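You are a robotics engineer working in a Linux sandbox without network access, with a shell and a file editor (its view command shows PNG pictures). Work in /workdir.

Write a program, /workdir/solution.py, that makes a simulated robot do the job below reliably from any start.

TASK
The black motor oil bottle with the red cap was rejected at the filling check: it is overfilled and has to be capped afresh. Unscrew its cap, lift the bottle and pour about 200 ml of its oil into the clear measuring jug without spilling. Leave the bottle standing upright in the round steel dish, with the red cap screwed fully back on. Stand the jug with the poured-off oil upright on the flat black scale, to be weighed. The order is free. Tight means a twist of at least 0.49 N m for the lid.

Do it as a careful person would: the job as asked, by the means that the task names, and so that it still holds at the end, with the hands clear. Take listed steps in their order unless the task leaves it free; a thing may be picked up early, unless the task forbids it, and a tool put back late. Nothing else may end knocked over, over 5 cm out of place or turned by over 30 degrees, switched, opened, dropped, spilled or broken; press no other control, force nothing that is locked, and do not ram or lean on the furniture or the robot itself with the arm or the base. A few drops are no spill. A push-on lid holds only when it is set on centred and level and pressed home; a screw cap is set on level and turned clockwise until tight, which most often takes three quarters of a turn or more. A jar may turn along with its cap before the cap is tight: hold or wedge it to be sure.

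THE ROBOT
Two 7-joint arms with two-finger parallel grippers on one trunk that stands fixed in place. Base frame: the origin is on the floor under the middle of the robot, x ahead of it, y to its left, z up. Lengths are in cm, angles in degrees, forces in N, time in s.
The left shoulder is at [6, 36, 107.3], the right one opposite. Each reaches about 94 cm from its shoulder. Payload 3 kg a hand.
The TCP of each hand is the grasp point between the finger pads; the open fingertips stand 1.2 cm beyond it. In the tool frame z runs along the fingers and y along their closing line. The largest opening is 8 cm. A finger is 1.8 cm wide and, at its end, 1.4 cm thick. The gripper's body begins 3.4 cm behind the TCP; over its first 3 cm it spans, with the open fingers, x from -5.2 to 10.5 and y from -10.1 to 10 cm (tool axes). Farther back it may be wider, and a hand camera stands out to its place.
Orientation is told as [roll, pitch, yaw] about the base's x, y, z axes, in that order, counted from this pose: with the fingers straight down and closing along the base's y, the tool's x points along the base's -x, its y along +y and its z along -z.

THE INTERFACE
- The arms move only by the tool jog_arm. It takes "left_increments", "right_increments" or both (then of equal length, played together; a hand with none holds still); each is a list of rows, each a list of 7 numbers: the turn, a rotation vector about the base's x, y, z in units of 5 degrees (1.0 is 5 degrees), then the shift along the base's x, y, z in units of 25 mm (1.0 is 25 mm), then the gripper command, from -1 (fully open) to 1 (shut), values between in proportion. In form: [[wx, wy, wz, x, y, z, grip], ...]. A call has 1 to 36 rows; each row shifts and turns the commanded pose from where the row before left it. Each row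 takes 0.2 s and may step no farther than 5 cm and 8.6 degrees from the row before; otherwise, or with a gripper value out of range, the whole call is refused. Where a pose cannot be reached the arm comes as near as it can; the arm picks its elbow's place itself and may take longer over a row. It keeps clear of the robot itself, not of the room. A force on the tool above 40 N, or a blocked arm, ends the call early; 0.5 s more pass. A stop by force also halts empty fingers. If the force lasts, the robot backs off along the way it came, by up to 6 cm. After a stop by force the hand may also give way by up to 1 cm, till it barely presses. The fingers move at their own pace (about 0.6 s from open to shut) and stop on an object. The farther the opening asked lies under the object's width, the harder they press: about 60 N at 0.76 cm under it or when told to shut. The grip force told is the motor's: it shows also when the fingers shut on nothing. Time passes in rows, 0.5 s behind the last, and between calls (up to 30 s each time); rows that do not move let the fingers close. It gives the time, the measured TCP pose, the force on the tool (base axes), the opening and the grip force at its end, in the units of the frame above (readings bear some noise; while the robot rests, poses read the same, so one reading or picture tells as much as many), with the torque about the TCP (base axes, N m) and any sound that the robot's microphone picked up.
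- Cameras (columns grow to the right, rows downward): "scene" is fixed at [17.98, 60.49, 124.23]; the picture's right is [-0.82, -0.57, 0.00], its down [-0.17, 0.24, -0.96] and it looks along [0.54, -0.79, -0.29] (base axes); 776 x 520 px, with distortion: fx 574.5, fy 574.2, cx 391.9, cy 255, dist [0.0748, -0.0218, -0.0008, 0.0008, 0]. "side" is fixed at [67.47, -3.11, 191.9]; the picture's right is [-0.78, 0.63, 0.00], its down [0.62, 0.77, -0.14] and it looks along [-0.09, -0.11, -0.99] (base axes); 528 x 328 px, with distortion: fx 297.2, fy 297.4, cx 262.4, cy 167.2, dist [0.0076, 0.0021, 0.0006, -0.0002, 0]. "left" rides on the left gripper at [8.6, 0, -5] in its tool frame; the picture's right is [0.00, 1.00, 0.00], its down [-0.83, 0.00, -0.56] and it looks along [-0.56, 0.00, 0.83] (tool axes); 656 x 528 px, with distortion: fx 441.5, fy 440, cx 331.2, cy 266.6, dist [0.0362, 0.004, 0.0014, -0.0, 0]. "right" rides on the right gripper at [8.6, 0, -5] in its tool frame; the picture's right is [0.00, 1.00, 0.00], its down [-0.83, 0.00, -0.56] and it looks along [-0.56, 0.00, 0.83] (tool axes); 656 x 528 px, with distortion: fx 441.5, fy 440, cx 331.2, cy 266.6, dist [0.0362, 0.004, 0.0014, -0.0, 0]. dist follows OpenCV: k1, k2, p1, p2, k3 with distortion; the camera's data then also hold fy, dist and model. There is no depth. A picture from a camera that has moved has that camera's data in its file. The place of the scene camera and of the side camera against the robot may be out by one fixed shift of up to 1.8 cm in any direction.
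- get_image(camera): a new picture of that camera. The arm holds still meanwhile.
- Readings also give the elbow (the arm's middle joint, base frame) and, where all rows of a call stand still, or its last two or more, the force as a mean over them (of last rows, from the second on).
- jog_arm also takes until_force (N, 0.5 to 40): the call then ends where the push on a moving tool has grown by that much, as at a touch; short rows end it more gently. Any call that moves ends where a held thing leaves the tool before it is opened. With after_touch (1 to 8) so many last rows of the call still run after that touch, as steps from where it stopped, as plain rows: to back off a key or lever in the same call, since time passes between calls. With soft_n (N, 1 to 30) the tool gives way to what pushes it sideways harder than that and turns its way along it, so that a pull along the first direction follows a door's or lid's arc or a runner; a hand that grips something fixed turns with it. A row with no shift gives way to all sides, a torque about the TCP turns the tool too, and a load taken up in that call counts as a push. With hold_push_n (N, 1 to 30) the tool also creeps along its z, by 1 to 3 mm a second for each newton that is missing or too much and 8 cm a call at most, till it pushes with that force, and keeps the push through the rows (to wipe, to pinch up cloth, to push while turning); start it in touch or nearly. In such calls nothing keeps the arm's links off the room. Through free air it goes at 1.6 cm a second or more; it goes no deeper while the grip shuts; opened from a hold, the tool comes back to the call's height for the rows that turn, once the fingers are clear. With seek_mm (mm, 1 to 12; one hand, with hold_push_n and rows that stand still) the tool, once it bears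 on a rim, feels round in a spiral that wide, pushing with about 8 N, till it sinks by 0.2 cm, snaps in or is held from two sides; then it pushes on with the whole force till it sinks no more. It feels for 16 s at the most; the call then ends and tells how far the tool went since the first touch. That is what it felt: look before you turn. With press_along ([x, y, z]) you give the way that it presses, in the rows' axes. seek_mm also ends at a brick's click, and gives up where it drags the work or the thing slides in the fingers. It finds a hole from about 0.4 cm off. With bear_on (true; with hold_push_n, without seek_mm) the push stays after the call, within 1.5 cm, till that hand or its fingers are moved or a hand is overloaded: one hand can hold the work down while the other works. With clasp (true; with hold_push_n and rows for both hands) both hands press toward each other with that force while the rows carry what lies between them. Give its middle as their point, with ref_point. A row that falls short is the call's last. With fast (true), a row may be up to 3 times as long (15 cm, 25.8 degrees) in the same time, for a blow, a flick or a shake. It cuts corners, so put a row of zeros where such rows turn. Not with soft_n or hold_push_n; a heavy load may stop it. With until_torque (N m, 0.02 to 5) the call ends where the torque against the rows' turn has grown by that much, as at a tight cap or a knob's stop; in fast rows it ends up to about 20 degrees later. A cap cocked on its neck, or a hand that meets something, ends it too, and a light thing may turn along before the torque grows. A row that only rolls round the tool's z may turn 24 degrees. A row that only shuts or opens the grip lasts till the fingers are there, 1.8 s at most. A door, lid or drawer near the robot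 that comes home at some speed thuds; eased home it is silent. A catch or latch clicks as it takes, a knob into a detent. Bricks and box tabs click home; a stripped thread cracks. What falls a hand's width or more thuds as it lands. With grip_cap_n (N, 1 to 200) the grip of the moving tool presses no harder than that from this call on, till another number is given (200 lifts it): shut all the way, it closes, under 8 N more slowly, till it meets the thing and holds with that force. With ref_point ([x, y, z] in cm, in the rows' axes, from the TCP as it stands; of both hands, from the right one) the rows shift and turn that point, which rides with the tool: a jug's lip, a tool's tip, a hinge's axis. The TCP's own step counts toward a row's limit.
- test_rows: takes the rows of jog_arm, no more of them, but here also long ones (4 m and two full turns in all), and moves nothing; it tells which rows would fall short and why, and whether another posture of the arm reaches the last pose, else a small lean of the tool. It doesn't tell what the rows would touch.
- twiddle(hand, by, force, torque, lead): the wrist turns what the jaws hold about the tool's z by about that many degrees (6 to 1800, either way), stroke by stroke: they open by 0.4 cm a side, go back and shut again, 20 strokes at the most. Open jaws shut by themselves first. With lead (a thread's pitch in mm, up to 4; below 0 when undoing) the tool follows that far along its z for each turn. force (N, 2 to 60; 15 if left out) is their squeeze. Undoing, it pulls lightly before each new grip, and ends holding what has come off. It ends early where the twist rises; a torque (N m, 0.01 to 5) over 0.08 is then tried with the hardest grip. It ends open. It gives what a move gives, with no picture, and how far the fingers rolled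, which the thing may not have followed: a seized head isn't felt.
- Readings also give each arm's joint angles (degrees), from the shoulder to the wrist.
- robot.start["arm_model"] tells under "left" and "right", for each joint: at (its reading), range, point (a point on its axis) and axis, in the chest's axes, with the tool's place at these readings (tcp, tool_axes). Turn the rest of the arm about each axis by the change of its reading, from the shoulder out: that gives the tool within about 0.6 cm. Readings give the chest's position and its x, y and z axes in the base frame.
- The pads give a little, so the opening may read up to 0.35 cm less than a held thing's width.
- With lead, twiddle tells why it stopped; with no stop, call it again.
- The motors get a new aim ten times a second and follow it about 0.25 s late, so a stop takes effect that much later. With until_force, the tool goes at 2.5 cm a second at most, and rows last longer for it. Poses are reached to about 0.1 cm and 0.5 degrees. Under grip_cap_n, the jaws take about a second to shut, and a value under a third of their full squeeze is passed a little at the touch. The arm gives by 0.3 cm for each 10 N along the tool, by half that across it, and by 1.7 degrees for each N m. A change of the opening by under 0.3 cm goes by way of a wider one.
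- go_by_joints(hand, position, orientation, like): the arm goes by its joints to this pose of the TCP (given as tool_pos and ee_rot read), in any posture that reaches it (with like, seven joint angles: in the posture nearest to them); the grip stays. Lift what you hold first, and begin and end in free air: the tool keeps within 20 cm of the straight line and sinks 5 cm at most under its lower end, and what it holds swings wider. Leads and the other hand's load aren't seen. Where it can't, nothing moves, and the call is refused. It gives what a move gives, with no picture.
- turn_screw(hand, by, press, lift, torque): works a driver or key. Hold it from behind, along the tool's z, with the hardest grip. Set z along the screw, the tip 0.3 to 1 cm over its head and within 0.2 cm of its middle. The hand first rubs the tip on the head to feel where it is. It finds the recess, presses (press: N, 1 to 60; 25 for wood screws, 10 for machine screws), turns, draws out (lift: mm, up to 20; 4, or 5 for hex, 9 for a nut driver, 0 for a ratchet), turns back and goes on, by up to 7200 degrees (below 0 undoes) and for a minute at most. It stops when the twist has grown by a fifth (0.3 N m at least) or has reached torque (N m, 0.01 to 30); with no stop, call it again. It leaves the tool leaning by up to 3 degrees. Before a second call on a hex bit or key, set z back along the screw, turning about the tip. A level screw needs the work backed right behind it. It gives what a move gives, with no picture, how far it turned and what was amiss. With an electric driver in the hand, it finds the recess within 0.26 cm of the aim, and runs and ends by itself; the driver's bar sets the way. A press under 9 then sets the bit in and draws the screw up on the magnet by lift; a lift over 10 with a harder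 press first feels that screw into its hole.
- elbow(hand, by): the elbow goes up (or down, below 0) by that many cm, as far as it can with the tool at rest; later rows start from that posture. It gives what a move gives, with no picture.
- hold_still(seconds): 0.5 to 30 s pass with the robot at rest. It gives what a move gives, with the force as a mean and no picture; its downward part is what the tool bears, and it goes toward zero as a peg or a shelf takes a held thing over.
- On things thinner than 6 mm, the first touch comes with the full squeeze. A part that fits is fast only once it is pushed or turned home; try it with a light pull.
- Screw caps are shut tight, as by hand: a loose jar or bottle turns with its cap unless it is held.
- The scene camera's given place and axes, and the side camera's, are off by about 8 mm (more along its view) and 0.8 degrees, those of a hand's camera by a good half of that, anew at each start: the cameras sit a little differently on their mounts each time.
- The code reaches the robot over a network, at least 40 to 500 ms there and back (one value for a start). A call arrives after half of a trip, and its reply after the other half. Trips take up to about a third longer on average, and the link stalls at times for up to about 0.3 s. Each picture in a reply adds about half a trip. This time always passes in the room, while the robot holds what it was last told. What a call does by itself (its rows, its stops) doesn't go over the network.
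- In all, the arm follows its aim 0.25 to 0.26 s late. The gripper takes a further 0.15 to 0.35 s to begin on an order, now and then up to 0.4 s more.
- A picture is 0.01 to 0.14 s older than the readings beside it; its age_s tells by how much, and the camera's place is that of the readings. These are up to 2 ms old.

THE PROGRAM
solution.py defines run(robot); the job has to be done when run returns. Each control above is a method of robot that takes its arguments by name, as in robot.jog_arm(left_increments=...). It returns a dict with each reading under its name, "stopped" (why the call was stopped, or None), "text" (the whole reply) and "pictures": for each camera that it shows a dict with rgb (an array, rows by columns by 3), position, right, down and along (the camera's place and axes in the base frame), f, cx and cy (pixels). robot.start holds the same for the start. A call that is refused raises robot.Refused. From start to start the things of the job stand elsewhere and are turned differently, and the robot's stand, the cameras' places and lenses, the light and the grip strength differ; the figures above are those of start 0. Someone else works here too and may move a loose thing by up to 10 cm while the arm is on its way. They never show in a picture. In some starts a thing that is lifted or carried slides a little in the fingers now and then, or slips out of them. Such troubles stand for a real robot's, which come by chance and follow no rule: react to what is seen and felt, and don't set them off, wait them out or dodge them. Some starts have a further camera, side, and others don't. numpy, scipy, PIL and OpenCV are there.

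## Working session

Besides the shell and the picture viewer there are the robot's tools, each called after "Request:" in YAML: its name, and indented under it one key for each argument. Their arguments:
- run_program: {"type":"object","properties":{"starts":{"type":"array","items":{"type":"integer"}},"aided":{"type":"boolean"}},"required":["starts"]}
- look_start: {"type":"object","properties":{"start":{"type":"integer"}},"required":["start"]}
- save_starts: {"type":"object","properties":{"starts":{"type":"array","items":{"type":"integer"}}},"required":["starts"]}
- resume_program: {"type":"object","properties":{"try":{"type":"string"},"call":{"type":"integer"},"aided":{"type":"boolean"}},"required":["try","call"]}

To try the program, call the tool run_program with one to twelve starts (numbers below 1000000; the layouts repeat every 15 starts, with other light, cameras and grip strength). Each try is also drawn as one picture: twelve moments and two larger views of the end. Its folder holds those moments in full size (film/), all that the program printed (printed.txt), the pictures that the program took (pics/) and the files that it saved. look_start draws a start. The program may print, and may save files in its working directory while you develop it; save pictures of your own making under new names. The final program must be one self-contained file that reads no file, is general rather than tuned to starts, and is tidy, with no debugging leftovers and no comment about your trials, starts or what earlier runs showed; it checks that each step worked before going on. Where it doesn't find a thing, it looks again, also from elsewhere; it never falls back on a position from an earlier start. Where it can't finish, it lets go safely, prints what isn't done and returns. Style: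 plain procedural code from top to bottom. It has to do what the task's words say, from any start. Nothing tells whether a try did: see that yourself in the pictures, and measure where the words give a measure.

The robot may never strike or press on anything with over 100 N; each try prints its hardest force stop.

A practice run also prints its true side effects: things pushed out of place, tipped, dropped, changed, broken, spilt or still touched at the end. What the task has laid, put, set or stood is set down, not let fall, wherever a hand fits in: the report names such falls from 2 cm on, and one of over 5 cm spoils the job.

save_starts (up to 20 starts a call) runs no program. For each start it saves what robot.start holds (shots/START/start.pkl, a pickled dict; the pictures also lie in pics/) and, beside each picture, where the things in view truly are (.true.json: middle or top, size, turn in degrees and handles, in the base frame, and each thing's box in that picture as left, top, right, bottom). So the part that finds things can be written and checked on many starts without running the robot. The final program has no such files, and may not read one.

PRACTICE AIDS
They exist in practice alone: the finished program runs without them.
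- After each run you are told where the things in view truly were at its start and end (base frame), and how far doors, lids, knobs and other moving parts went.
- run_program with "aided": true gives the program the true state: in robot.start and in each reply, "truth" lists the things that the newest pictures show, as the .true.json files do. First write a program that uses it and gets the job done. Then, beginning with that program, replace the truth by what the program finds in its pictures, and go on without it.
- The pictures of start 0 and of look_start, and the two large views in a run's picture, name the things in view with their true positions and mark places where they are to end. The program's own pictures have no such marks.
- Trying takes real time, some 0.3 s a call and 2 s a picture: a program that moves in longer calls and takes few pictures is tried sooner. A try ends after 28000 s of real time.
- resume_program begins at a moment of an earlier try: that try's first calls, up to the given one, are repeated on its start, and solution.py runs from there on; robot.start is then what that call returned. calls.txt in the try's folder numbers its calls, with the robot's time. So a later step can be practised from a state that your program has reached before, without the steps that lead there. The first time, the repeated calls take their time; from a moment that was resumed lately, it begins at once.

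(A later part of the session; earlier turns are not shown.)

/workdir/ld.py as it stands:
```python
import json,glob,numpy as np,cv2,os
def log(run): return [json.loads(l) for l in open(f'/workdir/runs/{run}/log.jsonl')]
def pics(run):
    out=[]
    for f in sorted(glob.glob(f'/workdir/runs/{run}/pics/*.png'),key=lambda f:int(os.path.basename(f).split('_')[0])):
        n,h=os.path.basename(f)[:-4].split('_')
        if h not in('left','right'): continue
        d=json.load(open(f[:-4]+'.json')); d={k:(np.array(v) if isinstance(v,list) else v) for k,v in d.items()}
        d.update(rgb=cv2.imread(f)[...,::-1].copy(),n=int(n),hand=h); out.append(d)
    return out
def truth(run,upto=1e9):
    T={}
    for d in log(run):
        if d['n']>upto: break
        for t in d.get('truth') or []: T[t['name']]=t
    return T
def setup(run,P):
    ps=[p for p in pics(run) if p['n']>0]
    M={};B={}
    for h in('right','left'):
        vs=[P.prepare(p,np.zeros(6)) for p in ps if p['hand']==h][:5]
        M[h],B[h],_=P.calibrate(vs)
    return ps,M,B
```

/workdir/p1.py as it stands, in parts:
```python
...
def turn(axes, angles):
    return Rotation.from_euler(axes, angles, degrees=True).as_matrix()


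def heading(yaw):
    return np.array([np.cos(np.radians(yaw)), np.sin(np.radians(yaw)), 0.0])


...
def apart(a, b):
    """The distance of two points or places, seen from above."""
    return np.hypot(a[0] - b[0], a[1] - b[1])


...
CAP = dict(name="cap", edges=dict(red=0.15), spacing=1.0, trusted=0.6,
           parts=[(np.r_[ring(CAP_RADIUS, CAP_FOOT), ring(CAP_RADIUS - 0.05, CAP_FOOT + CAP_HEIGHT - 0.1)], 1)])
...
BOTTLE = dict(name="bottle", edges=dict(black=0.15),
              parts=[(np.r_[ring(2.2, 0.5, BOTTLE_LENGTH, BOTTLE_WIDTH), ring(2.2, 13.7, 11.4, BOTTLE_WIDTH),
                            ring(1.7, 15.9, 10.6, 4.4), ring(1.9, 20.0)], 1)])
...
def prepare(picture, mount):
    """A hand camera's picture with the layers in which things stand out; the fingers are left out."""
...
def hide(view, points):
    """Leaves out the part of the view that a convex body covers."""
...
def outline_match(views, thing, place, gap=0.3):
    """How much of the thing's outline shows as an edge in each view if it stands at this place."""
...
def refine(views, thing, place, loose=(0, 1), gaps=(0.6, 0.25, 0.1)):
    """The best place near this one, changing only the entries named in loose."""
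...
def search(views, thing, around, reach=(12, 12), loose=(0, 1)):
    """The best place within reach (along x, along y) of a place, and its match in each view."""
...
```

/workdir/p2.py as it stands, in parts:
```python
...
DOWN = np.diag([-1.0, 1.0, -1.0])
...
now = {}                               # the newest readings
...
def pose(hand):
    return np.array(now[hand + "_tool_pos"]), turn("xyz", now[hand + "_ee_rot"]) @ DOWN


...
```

```bash
cd /workdir; python - <<'E'
import ld,numpy as np
L=ld.log('015_start40')
p=0;pt=0;o=[]
for d in L:
    t=d.get('time_s',pt)
    if d['clock']-p>35 or 70<d['n']<90: o.append('%d %s t%.0f %.1fs x%.0f'%(d['n'],d['call'][:4],t,t-pt,(d['clock']-p)/max(t-pt,.1)))
    p=d['clock'];pt=t
print(' | '.join(o))
E
for s in 40 41 42 44 45 46 47; do echo $s $(grep -E "pour |poured|TROUBLE" runs/015_start$s/notes.txt | sed -e 's/  */ /g' -e 's/pour //' -e 's/TROUBLE the//' | cut -c1-40 | tr '\n' ' '); done
```

```text
61 twid t127 34.3s x5 | 68 jog_ t144 4.9s x9 | 69 hold t170 25.6s x4 | 71 hold t174 1.1s x5 | 72 get_ t174 0.0s x63 | 73 jog_ t177 2.9s x13 | 74 jog_ t179 2.0s x46 | 75 hold t181 1.7s x35 | 76 hold t182 1.1s x7 | 77 get_ t182 0.0s x50 | 78 jog_ t184 1.9s x15 | 79 hold t188 3.7s x11 | 80 jog_ t188 0.8s x31 | 81 hold t192 3.7s x67 | 82 jog_ t193 0.9s x86 | 83 hold t197 3.6s x86 | 84 jog_ t198 0.9s x82 | 85 hold t201 3.6s x89 | 86 jog_ t202 0.8s x95 | 88 jog_ t210 7.7s x96 | 89 jog_ t213 3.2s x96 | 90 jog_ t215 2.0s x105 | 91 jog_ t221 6.5s x28 | 132 hold t313 20.7s x3 | 139 hold t328 1.6s x28 | 143 hold t338 5.6s x39 | 145 hold t344 5.6s x42 | 146 jog_ t345 0.9s x54 | 147 hold t351 5.6s x39 | 148 jog_ t352 0.9s x45 | 149 hold t357 5.6s x36 | 151 hold t364 5.6s x45 | 153 hold t370 5.6s x35 | 154 jog_ t371 0.9s x41 | 155 hold t377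 5.6s x34 | 156 jog_ t378 1.3s x34 | 157 hold t380 2.1s x18 | 160 hold t404 20.7s x3
40 t188 [75. -0.04] t192 [76.3 0.05] t197 [77.6 0.23] t201 [78.9 0.31] t202 controller broke the call off; the t338 [79.4 1.09] t344 [79.77 1.2 ] t351 [80.07 1.3 ] t357 [80.31 1.26] t364 [80.58 1.34] t370 [80.8 1.5] t377 [80.95 1.61] t404 poured [ 8.37 1.68 196.84]
41 t199 [75. -0.05] t203 [76.3 -0.12] t208 [77.6 0.13] t213 [78.9 0.37] t214 controller broke the call off; the t360 [79.4 1. ] t367 [79.82 0.91] t374 [80.3 1.25] t381 [80.57 1.27] t388 [80.83 1.43] t394 [80.99 1.49] t401 [81.14 1.57] t408 [81.29 1.62] t436 poured [ 8.36 1.73 202.7 ]
42 t212 [75. 0.03] t217 [76.3 -0.03] t222 [77.6 0.11] t226 [78.9 0.47] t228 controller broke the call off; the t374 [79.4 0.91] t380 [79.87 1.06] t387 [80.26 1.16] t394 [80.59 1.41] t400 [80.76 1.46] t407 [80.91 1.45] t414 [81.06 1.62] t442 poured [ 8.38 1.62 189.81]
44 t204 [75. -0.08] t209 [76.3 -0.12] t213 [77.6 0.05] t218 [78.9 0.4] t219 controller broke the call off; the t360 [79.4 1.02] t367 [79.81 0.98] t373 [80.24 1.14] t380 [80.58 1.26] t387 [80.85 1.31] t394 [81.08 1.49] t400 [81.23 1.44] t407 [81.39 1.61] t435 poured [ 8.4 1.65 193.33]
45 t230 [75. 0.03] t236 [76.3 0.14] t241 [77.6 0.2] t246 [78.9 0.61] t247 controller broke the call off; the t402 [79.4 1.09] t409 [79.77 1.08] t416 [80.14 1.11] t423 [80.5 1.42] t430 [80.67 1.39] t437 [80.86 1.32] t444 [81.09 1.6 ] t452 [81.24 1.63] t481 poured [ 8.38 1.7 199.19]
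46 t205 [75. 0.19] t210 [76.3 -0.01] t215 [77.6 0.27] t222 [78.1 0.26] t223 controller broke the call off; the t352 jug is no longer where it was [] t475 jug is no longer where it was [] t610 jug is no longer where it was [] t701 bottle has not come up with the ha
47 t188 [75. 0.14] t192 [76.3 0.31] t198 [76.8 0.23] t203 [78.1 0.36] t204 controller broke the call off; the t330 jug is no longer where it was [] t443 jug is no longer where it was [] t561 jug is no longer where it was [] t673 jug is no longer where it was []
```

```bash
cd /workdir; cat > t11.py <<'E'
import ld,numpy as np,glob,os,p1 as P,pickle
from collections import defaultdict
from scipy.optimize import least_squares
np.set_printoptions(precision=3,suppress=True,linewidth=160)
D=np.diag([-1.,1,-1])
N=defaultdict(list)
runs=[os.path.basename(r) for r in sorted(glob.glob('runs/01[05]_*'))]
for run in runs:
    for d in ld.log(run):
        if d['call']=='hold_still' and d['left_opening']<4 and d['left_tool_pos'][2]<125 and d['time_s']<480 and abs(d['left_mean force'][2])<1.5: N[d['args']['seconds']].append(d['left_mean force'])
for k in sorted(N): a=np.array(N[k]); print(k,len(a),a.std(0),a.mean(0),(a.std(0)*k**.5).mean())
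S=[]
for run in runs:
    L=[d for d in ld.log(run) if 'time_s' in d]
    full=[-d['right_mean force'][2] for d in L if d['args'].get('seconds')==25]
    T=[];A=[];M=[]
    for i,d in enumerate(L):
        ax=P.turn('xyz',d['right_ee_rot'])@D
        tilt=np.degrees(np.arccos(ax[2,0])) if d['right_opening']<6 and d['right_opening']>5 else 0
        if i and d['call']=='jog_arm' and 'right_increments' in d['args']:
            n=d['args']['right_increments']; T+=[d['time_s']-0.35-0.2*n,d['time_s']-0.3]; A+=[A[-1] if A else 0,tilt]
        if d['call']=='hold_still' and d['args']['seconds']>=3 and d['time_s']>150 and 5<d['right_opening']<6 and d['args']['seconds']!=25:
            M.append((d['time_s']-0.5-d['args']['seconds'],d['time_s']-0.3,full[0]+d['right_mean force'][2],d['args']['seconds']))
    S.append((run,np.array(T),np.array(A),np.array(M)))
    print(run,full,len(M),max(A))
pickle.dump(S,open('v/flow.pkl','wb'))
def sim(T,A,th0,sl,k,p):
    t=np.arange(150,500,0.1); a=np.interp(t,T,A); q=np.zeros(len(t)); Q=0
    for i in np.flatnonzero(a>70):
        Q+=0.1*k*max(sl*(a[i]-th0)-Q,0)**p; q[i]=Q
    return t,np.maximum.accumulate(q)
def res(x):
    r=[]
    for j,(run,T,A,M) in enumerate(S):
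        t,q=sim(T,A,x[0]+x[4+j],*x[1:4])
        r+=[(q[(t>a)&(t<b)].mean()-m)*np.sqrt(w)/0.2 for a,b,m,w in M if b<495]+[x[4+j]/0.3]
    return np.array(r)
o=least_squares(res,np.r_[76.8,.42,.3,1.5,np.zeros(len(S))]); print(o.x,o.fun.std(),np.sqrt(np.diag(np.linalg.inv(o.jac.T@o.jac)))[:4])
E
python t11.py
```

```text
0.5 178 [0.15  0.161 0.151] [ 0.01  -0.011 -0.057] 0.10868697777217491
1 37 [0.112 0.129 0.116] [-0.026 -0.029 -0.061] 0.11916031164584201
1.5 9 [0.136 0.139 0.097] [-0.009 -0.02  -0.048] 0.15171580962927542
2 17 [0.097 0.096 0.09 ] [-0.045  0.017 -0.035] 0.1333142321955672
3 45 [0.072 0.072 0.083] [-0.016  0.014 -0.066] 0.13111834548671863
5 67 [0.071 0.072 0.076] [ 0.003 -0.012 -0.066] 0.1630225729622973
20 18 [0.031 0.041 0.029] [-0.004  0.009 -0.058] 0.1509348641547512
25 11 [0.025 0.033 0.023] [ 0.006  0.006 -0.079] 0.13376375760882103
010_start3 [8.38] 15 81.20000000000002
010_start7 [8.39] 16 81.30000000000001
010_start9 [8.39] 15 81.10000000000001
015_start40 [8.37] 13 80.9
015_start41 [8.36] 14 81.30000000000001
015_start42 [8.38] 13 80.9
015_start43 [8.32] 7 79.3
015_start44 [8.4] 14 81.5
015_start45 [8.38] 14 81.10000000000001
015_start46 [8.38] 7 78.80000000000001
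015_start47 [8.46] 8 78.9
[70.042  0.348  0.    10.979 -0.138  0.023 -0.218 -0.172  0.119  0.038  0.338  0.192  0.016  0.031 -0.23 ] 0.7774196866209395 [30.979  0.017  0.    48.293]/workdir/t11.py:19: RuntimeWarning: invalid value encountered in arccos
  tilt=np.degrees(np.arccos(ax[2,0])) if d['right_opening']<6 and d['right_opening']>5 else 0
/workdir/t11.py:30: RuntimeWarning: overflow encountered in scalar power
  Q+=0.1*k*max(sl*(a[i]-th0)-Q,0)**p; q[i]=Q
```

```bash
cd /workdir; cat > sh.py <<'E'
import ld,sys,numpy as np
run,h,a,b=sys.argv[1],sys.argv[2],int(sys.argv[3]),int(sys.argv[4]); names=sys.argv[5:] or ['motor oil bottle']
for d in ld.log(run):
    if a<=d['n']<=b and 'time_s' in d:
        T={t['name']:t for t in d.get('truth') or []}
        print(d['n'],d['call'][:4],d['time_s'],d[h+'_tool_pos'],'F',d.get(h+'_mean force') or d[h+'_contact_force'],d[h+'_opening'],d[h+'_grasp_force'],*[(T[n]['centre'],T[n]['yaw'],T[n]['tilt']) for n in names if n in T],(d['stopped'] or '')[:90],[e for e in d['extra'] if 'heard' in e] or '')
E
python sh.py 015_start43 right 122 133; grep -E "TROUBLE|MOVED" runs/015_start46/notes.txt | tail -8 | cut -c1-130; grep -H -E "MOVED|SOUND" runs/015_start4[0-7]/notes.txt | grep -v "bottle right" | cut -c13-150;  grep -h " ease" runs/015_start4*/notes.txt | tr -d '[]' | awk '{n=sqrt($3*$3+$4*$4+$5*$5); if(n>0.6) print $0, n; c++} END{print c}'; grep -E "touch|seek|tight|down|final|stand " runs/015_start4[01245]/notes.txt | grep -v stop | cut -c15-16,27-120 | sed 's/  */ /g' | tr '\n' ';'
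```

```text
122 hold 274.1 [62.73, 5.17, 91.96] F [-0.08, -0.06, 0.02] 7.98 0.0 ([72.0, 5.0, 92.9], 0.0, 0)  
124 jog_ 277.9 [69.2, 4.95, 91.97] F [0.4, 0.2, -0.1] 7.98 0.0 ([72.0, 5.0, 92.9], 0.0, 0)  
125 hold 279.0 [69.23, 4.95, 92.01] F [-0.2, 0.0, -0.16] 7.98 0.2 ([72.0, 5.0, 92.9], 0.0, 0)  
127 jog_ 281.2 [69.22, 4.94, 92.0] F [0.01, -0.2, -0.04] 5.6 63.9 ([72.0, 4.9, 92.9], 0.0, 0)  
128 jog_ 283.2 [69.23, 4.97, 92.0] F [-1.3, -0.3, 0.9] 5.6 64.2 ([72.0, 5.0, 92.9], 0.0, 0)  
129 jog_ 284.4 [69.32, 5.04, 93.27] F [-0.1, 0.3, -7.0] 5.6 63.6 ([72.1, 5.0, 94.2], 0.0, 0)  
130 hold 285.9 [69.33, 5.04, 93.62] F [0.07, 0.19, -2.88] 5.63 63.0 ([71.8, 5.0, 93.0], -1.0, 0)  
131 jog_ 286.7 [69.33, 5.05, 93.62] F [-1.3, 0.0, 2.6] 5.63 64.0 ([71.9, 5.0, 92.9], -1.0, 0)  
132 jog_ 289.6 [69.36, 5.01, 109.72] F [0.1, -0.4, -7.8] 5.63 64.1 ([71.9, 5.0, 109.0], -1.0, 0)  
133 jog_ 290.4 [69.17, 4.89, 109.95] F [0.7, 0.0, -6.8] 5.63 64.0 ([71.7, 4.8, 109.3], -1.0, 0)  
t475 TROUBLE the jug is no longer where it was  [] 
      [201 t513] MOVED motor oil bottle right [1.26 0.05 5.47] yaw 7.0 tilt 0 [ 0.27 -0.06  3.03]
t610 TROUBLE the jug is no longer where it was  [] 
      [255 t648] MOVED motor oil bottle right [1.05 0.03 5.56] yaw 10.0 tilt 0 [ 0.05 -0.04  2.83]
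      [283 t699] MOVED motor oil bottle right [-0.76  0.03  2.67] yaw 15.0 tilt 0 [-1.5  -0.07  0.17]
t701 TROUBLE the bottle has not come up with the hand  [] 
      [297 t725] MOVED motor oil bottle right [-0.73  0.07  5.8 ] yaw 15.0 tilt 0 [0.03 0.04 3.13]
      [314 t762] MOVED lid left [-0.19 -0.11  3.34] yaw 2.0 tilt 0 [-0.06 -0.07  3.15]
rt40/notes.txt:      [218 t502] MOVED lid left [ 0.03 -0.74  0.21] yaw 179.0 tilt 1 [-0.03 -0.71  0.  ]
rt40/notes.txt:      [220 t506] MOVED lid left [ 0.05 -0.12  0.2 ] yaw 178.0 tilt 0 [ 0.03  0.62 -0.01]
rt40/notes.txt:      [225 t514] MOVED lid left [ 0.12 -0.05  3.26] yaw 178.0 tilt 0 [0.07 0.07 3.06]
rt40/notes.txt:      [231 t524] MOVED lid right [11.41 -0.05  5.7 ] yaw 178.0 tilt 0 [-0.07  0.02  3.01]
rt40/notes.txt:      [267 t582] MOVED motor oil bottle left [ 0.03  0.06 13.58] yaw 0.0 tilt 0 [-0.08  0.01  2.98]
rt40/notes.txt:      [267 t582] MOVED lid left [-0.01 -0.02  3.08] yaw 178.0 tilt 0 [-0.08  0.01  2.88]
rt40/notes.txt:      [306 t644] MOVED measuring jug right [-1.15 -5.87  9.46] yaw 85.0 tilt 0 [-0.04  0.06  3.08]
rt41/notes.txt:      [223 t554] MOVED lid left [ 0.12 -0.03  3.13] yaw 23.0 tilt 0 [ 0.11 -0.02  2.96]
rt41/notes.txt:      [229 t565] MOVED lid right [11.5  -0.02  5.5 ] yaw 23.0 tilt 0 [ 0.04 -0.06  2.98]
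rt41/notes.txt:      [267 t634] MOVED motor oil bottle left [ 0.2  -0.16 13.52] yaw -2.0 tilt 0 [ 0.03 -0.07  2.79]
rt41/notes.txt:      [267 t634] MOVED lid left [ 0.16 -0.12  3.02] yaw 24.0 tilt 0 [ 0.03 -0.13  2.69]
rt41/notes.txt:      [306 t702] MOVED measuring jug right [-1.49 -4.69  9.37] yaw 141.0 tilt 0 [-0.13 -0.13  2.98]
rt42/notes.txt:      [235 t557] MOVED lid left [-0.13 -0.11  3.4 ] yaw 179.0 tilt 0 [-0.02 -0.12  2.97]
rt42/notes.txt:      [241 t568] MOVED lid right [11.34 -0.03  5.6 ] yaw 179.0 tilt 0 [0.08 0.02 3.07]
rt42/notes.txt:      [277 t635] MOVED motor oil bottle left [ 0.16 -0.02 13.66] yaw 0.0 tilt 0 [-0.01 -0.03  2.93]
rt42/notes.txt:      [277 t635] MOVED lid left [ 0.12 -0.03  3.16] yaw 179.0 tilt 0 [-0.01 -0.03  2.83]
rt42/notes.txt:      [316 t701] MOVED measuring jug right [ 0.97 -6.09  9.06] yaw -32.0 tilt 0 [-0.05 -0.1   2.96]
rt43/notes.txt:      [300 t652] MOVED lid left [ 0.03 -0.01  1.92] yaw -1.0 tilt 1 [-0.04 -0.04  1.53]
rt43/notes.txt:      [307 t664] MOVED lid left [0.12 0.07 4.92] yaw -2.0 tilt 0 [0.09 0.08 3.  ]
rt44/notes.txt:      [227 t536] MOVED lid left [0.07 0.11 3.21] yaw 175.0 tilt 0 [0.03 0.14 3.06]
rt44/notes.txt:      [233 t545] MOVED lid right [11.64  0.17  5.53] yaw 175.0 tilt 0 [-0.04  0.05  3.06]
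rt44/notes.txt:      [271 t608] MOVED motor oil bottle left [-0.    0.22 13.49] yaw 0.0 tilt 0 [0.03 0.23 2.88]
rt44/notes.txt:      [271 t608] MOVED lid left [0.02 0.21 2.99] yaw 175.0 tilt 0 [0.07 0.25 2.88]
rt44/notes.txt:      [310 t672] MOVED measuring jug right [-0.97 -4.27  9.22] yaw 155.0 tilt 0 [-0.03 -0.05  2.91]
rt45/notes.txt:      [230 t602] MOVED lid left [-0.16 -0.01  3.12] yaw 174.0 tilt 0 [-0.1  -0.04  2.95]
rt45/notes.txt:      [236 t614] MOVED lid right [11.5  -0.01  5.48] yaw 174.0 tilt 0 [-0.05 -0.01  2.97]
rt45/notes.txt:      [274 t688] MOVED motor oil bottle left [-0.08  0.02 13.43] yaw 0.0 tilt 0 [-0.04 -0.02  2.84]
rt45/notes.txt:      [274 t688] MOVED lid left [-0.08  0.02  2.93] yaw 174.0 tilt 0 [-0.04 -0.02  2.74]
rt45/notes.txt:      [313 t761] MOVED measuring jug right [ 1.31 -5.78  9.41] yaw -45.0 tilt 0 [-0.1  -0.01  2.98]
rt46/notes.txt:      [314 t762] MOVED lid left [-0.19 -0.11  3.34] yaw 2.0 tilt 0 [-0.06 -0.07  3.15]
rt47/notes.txt:      [324 t739] MOVED lid left [0.02 0.1  3.1 ] yaw 0.0 tilt 0 [0.04 0.12 2.94]
t505 ease   0.12 -5.03 -0.55  5.0614
49
40:t433 stand [-0.] ;40:t477 touch [ 0.03 -0.02 1.76] ;40:t478 touch [ 0.03 -0.01 1.76] ;40:t483 seek [-0.02 0.1 0.22] ;40:t499 tight [238.3 71.54 4.59 103.62 12. 0.64 0.71 0.75] ;40:t572 dish down [-0.13] ;40:t634 jug down [-0.12] ;40:t653 final jug [ 72.31 3.76 82.12 320.48] [0.35];40:t656 final jug [ 62.58 9.38 82.12 305.87] [0.44];41:t468 stand [0.71] ;41:t518 touch [ 0.01 -0.06 1.76] ;41:t520 touch [ 0.03 -0.06 1.76] ;41:t527 seek [-0.05 0.08 0.21] ;41:t544 tight [237.6 71.57 4.42 103.57 12. 0.68 0.7 0.75] ;41:t624 dish down [-0.08] ;41:t692 jug down [-0.03] ;41:t712 final jug [ 72.02 3.62 82.1 243.17] [0.32];41:t716 final jug [ 70.57 9.19 82.1 337.39] [0.32];42:t98 stand [0.03] ;42:t472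 stand [0.27] ;42:t526 touch [0.07 0.04 2. ] ;42:t529 touch [-0.05 0. 0.53] ;42:t547 tight [239. 74.26 6.07 103.84 13. 0.61 0.72 0.71] ;42:t625 dish down [0.1] ;42:t692 jug down [-0.2] ;42:t711 final jug [ 77.55 3.64 81.91 340.21] [0.4];42:t715 final jug [ 67.69 9.4 81.91 327.02] [0.44];44:t92 stand [0.22] ;44:t464 stand [-0.13] ;44:t511 touch [0.05 0.07 0.29] ;44:t526 tight [238.7 70.76 0.2 103.51 10. 0.65 0.65 0.75] ;44:t599 dish down [0.02] ;44:t663 jug down [0.1] ;44:t681 final jug [ 72.53 -1.18 81.88 -11.32] [0.34];44:t686 final jug [ 62.72 4.49 81.88 325.62] [0.47];45:t108 stand [-0.14] ;45:t514 stand [0.26] ;45:t568 touch [ 0.07 -0.02 1.78] ;45:t572 touch [-0.03 0.02 0.23] ;45:t591 tight [238. 70.64 0.06 103.52 12. 0.68 0.7 0.72] ;45:t677 dish down [-0.06] ;45:t751 jug down [0.08] ;45:t772 final jug [ 72.24 -1.37 81.93 317.25] [0.41];45:t777 final jug [ 62.85 4.39 81.93 324.79] [0.48];
```

```bash
cd /workdir
python - <<'E'
import ld,cv2,numpy as np,p1 as P
rows=[]
for s in (40,42):
    ps=ld.pics(f'015_start{s}')
    L=[p for p in ps if p['hand']=='left']; low=[p for p in L if p['along'][2]>-0.4]; R=[p for p in ps if p['hand']=='right']
    rows.append(np.hstack([p['rgb'][100:420,170:490,::-1] for p in (low[-2],R[-2],L[-2],L[-1])]))
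cv2.imwrite('v/a.png',np.vstack(rows))
D=np.diag([-1.,1,-1])
for run in [f'015_start{s}' for s in range(40,48)]+['012_start33','012_start36']:
    o=[]
    for d in ld.log(run):
        if d['call']=='hold_still' and 5<d['right_opening']<6 and d['right_mean force'][2]<-5:
            ax=P.turn('xyz',d['right_ee_rot'])@D; tilt=np.degrees(np.arccos(min(ax[2,0],1)))
            T={t['name']:t for t in d['truth']}.get('motor oil bottle')
            if 50<tilt<74.7 and T:
                c=(np.array(T['centre'])-d['right_tool_pos'])@ax; w=-d['right_mean force'][2]
                o.append('%.0f/%.1fN x%.1f m%.2f'%(tilt,w,c[0],np.array(d['right_moment'])@ax[:,2]))
    print(run[-2:],' | '.join(o[:9]))
E
```

```text
40 55/8.4N x0.9 m-0.17 | 55/8.3N x0.9 m-0.14 | 74/8.3N x0.9 m-0.17 | 74/8.7N x0.9 m-0.13 | 55/7.0N x0.8 m-0.22 | 74/7.5N x0.9 m-0.18 | 74/7.3N x0.9 m-0.16 | 72/6.6N x0.8 m-0.17 | 55/6.7N x0.8 m-0.21
41 55/8.4N x0.9 m-0.16 | 55/8.4N x0.9 m-0.13 | 74/8.2N x0.9 m-0.16 | 74/8.4N x0.9 m-0.15 | 55/7.3N x0.4 m-0.19 | 74/7.4N x0.4 m-0.22 | 74/7.6N x0.4 m-0.21 | 72/6.4N x0.4 m-0.24 | 55/6.6N x0.4 m-0.22
42 55/8.4N x1.0 m-0.14 | 55/8.3N x1.0 m-0.11 | 74/8.6N x1.0 m-0.14 | 74/8.3N x1.0 m-0.17 | 55/7.4N x0.8 m-0.19 | 74/7.2N x0.7 m-0.22 | 74/7.4N x0.7 m-0.20 | 72/6.9N x0.8 m-0.19 | 55/6.8N x0.7 m-0.22
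43 55/8.3N x1.0 m-0.12 | 55/8.2N x1.0 m-0.15 | 74/8.4N x1.0 m-0.18 | 74/8.6N x1.0 m-0.17 | 55/7.6N x0.9 m-0.16 | 55/7.5N x-0.3 m-0.24 | 55/7.5N x0.5 m-0.17
44 55/8.4N x0.8 m-0.14 | 55/8.3N x0.8 m-0.18 | 74/8.4N x0.8 m-0.19 | 74/8.2N x0.8 m-0.16 | 55/7.5N x1.3 m-0.17 | 74/7.4N x1.2 m-0.14 | 74/7.4N x1.2 m-0.15 | 72/6.9N x1.2 m-0.16 | 55/6.8N x1.2 m-0.20
45 55/8.4N x0.9 m-0.13 | 55/8.3N x1.0 m-0.16 | 74/8.5N x1.0 m-0.11 | 74/8.7N x1.0 m-0.16 | 55/7.4N x1.1 m-0.20 | 74/7.6N x1.1 m-0.16 | 74/7.2N x1.1 m-0.19 | 72/6.7N x1.1 m-0.22 | 55/6.7N x1.1 m-0.20
46 55/8.4N x0.8 m-0.17 | 55/8.1N x0.8 m-0.16 | 74/8.4N x0.8 m-0.17 | 74/8.2N x0.8 m-0.19 | 55/7.8N x0.9 m-0.16 | 55/7.4N x1.0 m-0.15 | 55/8.0N x1.0 m-0.11 | 74/7.8N x1.0 m-0.14 | 74/7.3N x1.0 m-0.16
47 55/8.5N x1.1 m-0.10 | 55/8.5N x1.1 m-0.15 | 74/8.3N x1.1 m-0.16 | 74/8.3N x1.1 m-0.14 | 55/8.0N x0.7 m-0.19 | 74/7.8N x0.6 m-0.21 | 74/7.6N x0.6 m-0.20 | 55/7.6N x0.9 m-0.17 | 55/7.4N x1.1 m-0.16
33 54/8.4N x0.7 m-0.16 | 54/8.1N x0.8 m-0.18 | 73/8.4N x0.7 m-0.17 | 72/8.4N x0.7 m-0.21 | 55/8.5N x0.8 m-0.18 | 55/8.4N x0.8 m-0.14
36 55/8.3N x0.7 m-0.15 | 55/8.3N x0.7 m-0.15 | 73/8.2N x0.7 m-0.16 | 72/8.2N x0.6 m-0.20 | 55/8.4N x0.6 m-0.17 | 55/8.1N x0.7 m-0.18
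```

View /workdir/v/a.png

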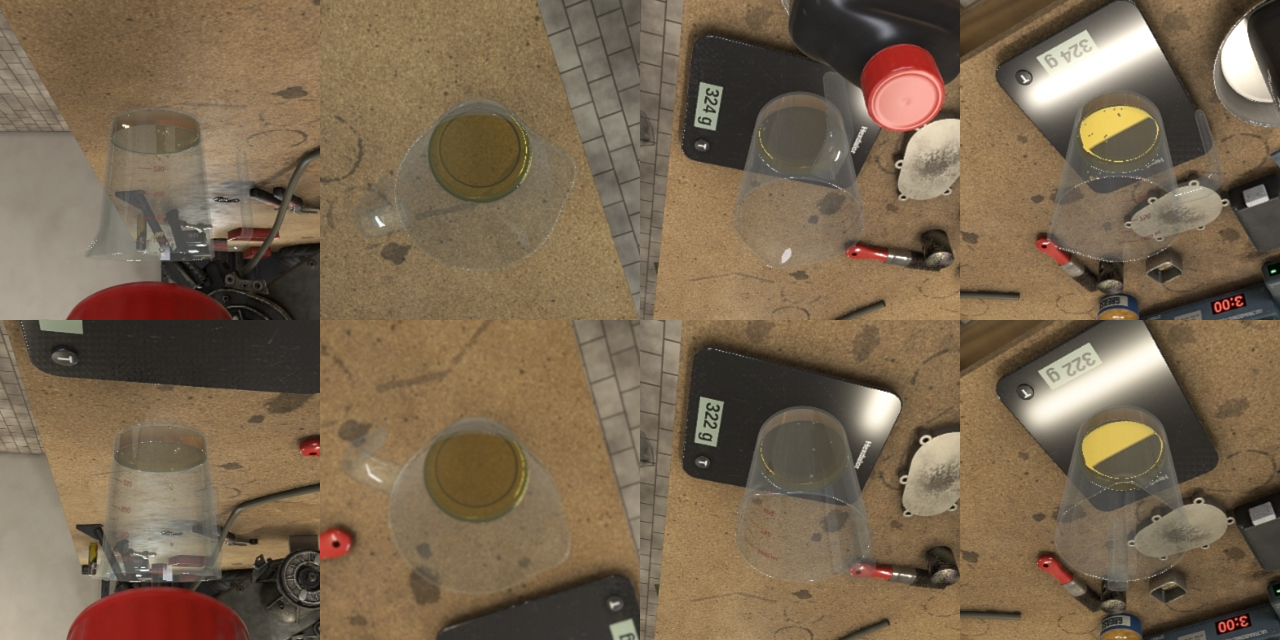

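```bash
cd /workdir; cat > t12.py <<'E'
import ld,numpy as np,pickle,os,sys
src=open('p1.py').read()+open('p2.py').read(); P=type(sys)('P'); exec(src,P.__dict__)
np.set_printoptions(precision=2,suppress=True,linewidth=160)
rng=np.random.default_rng(0)
def test(v,place,slack):
    near=P.refine([v],P.JUG,place,gaps=(0.4,0.2)); there=P.outline_match([v],P.JUG,near)[0]
    return near,there
for run in [f'015_start{s}' for s in range(40,48)]+['010_start3']:
    f=f'v/M_{run}.pkl'
    if not os.path.exists(f): pickle.dump(ld.setup(run,P)[1:],open(f,'wb'))
    M,B=pickle.load(open(f,'rb')); L=ld.log(run)
    ps=[p for p in ld.pics(run) if p['n']>0]; G=[i for i,d in enumerate(L) if d['call']=='get_image']
    T=ld.truth(run,40)['measuring jug']; ax=np.r_[np.array(T['centre'][:2])-1.37*P.heading(T['yaw'])[:2],B['right'],T['yaw']]
    out=[]
    for p,i in list(zip(ps,G)):
        if p['hand']!='left' or p['along'][2]<-0.4 or len(out)>3: continue
        P.now.update(L[i-1]); v=P.prepare(p,M['left'])
        pos,a=P.pose('right')
        for sh in P.HAND: P.hide(v,sh@a.T+pos)
        P.hide(v,((P.BOTTLE['parts'][0][0]+[2.6,0,-10])@P.LEVEL)@a.T+pos)
        pos,a=P.pose('left'); P.hide(v,(P.CAP['parts'][0][0]-[0,0,21.6])@P.DOWN@a.T+pos)
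        near,there=test(v,ax,2); el,sc=P.search([v],P.JUG,ax)
        miss=0
        for k in range(24):
            d=np.r_[P.heading(15*k)*rng.uniform(3.5,10),0]
            n2,t2=test(v,ax+d,2); miss+= P.apart(n2,ax+d)<2 and t2>max(0.135,0.7*sc[0])
        out.append('d%.1f %.2f/%.2f miss%d'%(P.apart(near,ax),there,sc[0],miss))
    print(run[-2:],' | '.join(out),flush=True)
E
python t12.py
cat > t13.py <<'E'
import numpy as np
rng=np.random.default_rng(1)
PORTION=1.707;Y=0.42
def trial(model,cyc,STEP,gain,al,lead,sig):
    th0,sl,k,p=model; th0+=rng.normal()*0.3; Q=0;t=0
    def run(a,dur):
        nonlocal Q,t; qs=[]
        for _ in range(int(round(dur/.05))): Q+=.05*min(k*max(sl*(a-th0)-Q,0)**p,2); qs.append(Q)
        t+=dur; return np.mean(qs[-20:])
    tilt=75.;level=-Y*tilt;est=0
    while est<PORTION-lead:
        tilt+=np.clip(gain*(PORTION-est)/Y,0.2,STEP)
        m=run(tilt,cyc-0.5)+rng.normal()*sig; run(tilt,0.5)
        level+=al*(m-Y*tilt-level); est=level+Y*tilt
    run(tilt,0.5)
    return Q/PORTION,t
models=[(70.04,.348,np.exp(-2.6)/2.7**11*1,11),(76.6,.42,0.55,2.5),(77.2,.42,.14,1)]
import pickle
from scipy.optimize import least_squares
S=pickle.load(open('v/flow.pkl','rb'))
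def sim(T,A,th0,sl,k,p):
    t=np.arange(150,500,0.1); a=np.interp(t,T,A); q=np.zeros(len(t)); Q=0
    for i in np.flatnonzero(a>70): Q+=0.1*min(k*max(sl*(a[i]-th0)-Q,0)**p,2); q[i]=Q
    return t,np.maximum.accumulate(q)
models=[]
for p in (1,2,3.5):
    def res(x):
        r=[]
        for j,(run,T,A,M) in enumerate(S):
            t,q=sim(T,np.nan_to_num(A),x[0]+x[3+j],x[1],np.exp(x[2]),p)
            r+=[(q[(t>a)&(t<b)].mean()-m)*np.sqrt(w)/0.2 for a,b,m,w in M if b<495]+[x[3+j]/0.3]
        return np.array(r)
    o=least_squares(res,np.r_[77-.4*p,.42,-1,np.zeros(len(S))]); models.append((o.x[0],o.x[1],np.exp(o.x[2]),p)); print(np.round(models[-1],3),round(2*o.cost,1))
for STEP,gain,al,lead in ((1,.6,.45,.08),(1,.6,.45,.15),(.8,.6,.4,.1),(1,.5,.35,.1),(1.2,.5,.4,.1)):
    print(STEP,gain,al,lead,end=': ')
    for m in models:
        for cyc in (2.4,3.3):
            r=np.array([trial(m,cyc,STEP,gain,al,lead,.17) for _ in range(150)]); print('%.2f±%.3f %.0fs'%(r[:,0].mean(),r[:,0].std(),r[:,1].mean()),end=' | ')
    print()
E
python t13.py
```

```text
40 d0.8 0.44/0.50 miss0 | d1.0 0.27/0.27 miss0 | d0.9 0.34/0.43 miss0 | d1.1 0.20/0.14 miss1
41 d0.4 0.45/0.45 miss0 | d0.3 0.18/0.19 miss0 | d0.7 0.41/0.40 miss0 | d0.6 0.15/0.14 miss0
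42 d0.6 0.64/0.64 miss0 | d0.5 0.33/0.33 miss0 | d0.9 0.58/0.58 miss0 | d0.9 0.33/0.33 miss0
43 d0.9 0.42/0.44 miss0 | d0.5 0.22/0.23 miss0 | d1.1 0.38/0.40 miss1 | d1.0 0.36/0.41 miss0
44 d0.9 0.42/0.45 miss0 | d0.8 0.20/0.20 miss0 | d1.0 0.37/0.39 miss1 | d0.8 0.13/0.17 miss2
45 d1.2 0.55/0.58 miss0 | d1.1 0.20/0.15 miss0 | d1.4 0.49/0.50 miss0 | d1.3 0.15/0.14 miss0
46 d0.7 0.32/0.32 miss0 | d0.7 0.24/0.25 miss0 | d1.0 0.27/0.27 miss0 | d0.9 0.28/0.29 miss0
47 d0.4 0.35/0.38 miss0 | d0.4 0.19/0.13 miss0 | d2.2 0.39/0.39 miss1 | d0.6 0.15/0.16 miss0
t3 d0.6 0.56/0.58 miss0 | d0.7 0.49/0.51 miss0 | d0.6 0.34/0.36 miss0 | d1.0 0.45/0.47 miss0
[75.826  0.323  0.084  1.   ] 96.0
[75.382  0.335  0.097  2.   ] 90.7
[7.4543e+01 3.4100e-01 4.8000e-02 3.5000e+00] 88.5
1 0.6 0.45 0.08: 1.06±0.071 27s | 1.05±0.065 33s | 1.07±0.062 24s | 1.03±0.056 31s | 1.04±0.060 23s | 1.02±0.064 30s | 
1 0.6 0.45 0.15: 1.00±0.072 25s | 0.99±0.068 31s | 1.01±0.066 22s | 0.98±0.067 29s | 1.01±0.058 22s | 0.98±0.060 28s | 
0.8 0.6 0.4 0.1: 1.03±0.063 30s | 1.01±0.069 37s | 1.03±0.064 27s | 1.01±0.062 35s | 1.02±0.061 26s | 1.00±0.063 35s | 
1 0.5 0.35 0.1: 1.04±0.063 28s | 1.01±0.061 35s | 1.02±0.058 25s | 1.00±0.055 32s | 1.00±0.060 24s | 0.99±0.051 33s | 
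1.2 0.5 0.4 0.1: 1.05±0.063 26s | 1.03±0.065 32s | 1.03±0.062 23s | 1.02±0.056 30s | 1.02±0.054 22s | 1.00±0.057 29s | 
```

```bash
cd /workdir && ls && wc -l p1.py p2.py p3.py dbg.py && cat build.sh
```

```text
M0.pkl
build.sh
dbg.py
e1.py
e2.py
e3.py
e4.py
e5.py
e6.py
e7.py
kin.py
ld.py
lib0.py
lint.py
mock.py
mont.py
p1.py
p2.py
p3.py
pics
runs
sh.py
shots
solution.py
start0
summ.py
t1.py
t10.py
t11.py
t12.py
t13.py
t2.py
t3.py
t4.py
t5.py
t6.py
t7.py
t8.out
t8.py
t9.py
v
vis0.py
  222 p1.py
  250 p2.py
  367 p3.py
   59 dbg.py
  898 total
cd /workdir; cat p1.py p2.py p3.py dbg.py > solution.py; python -m pyflakes solution.py 2>/dev/null; python -c "
import ast;ast.parse(open('solution.py').read())"
```

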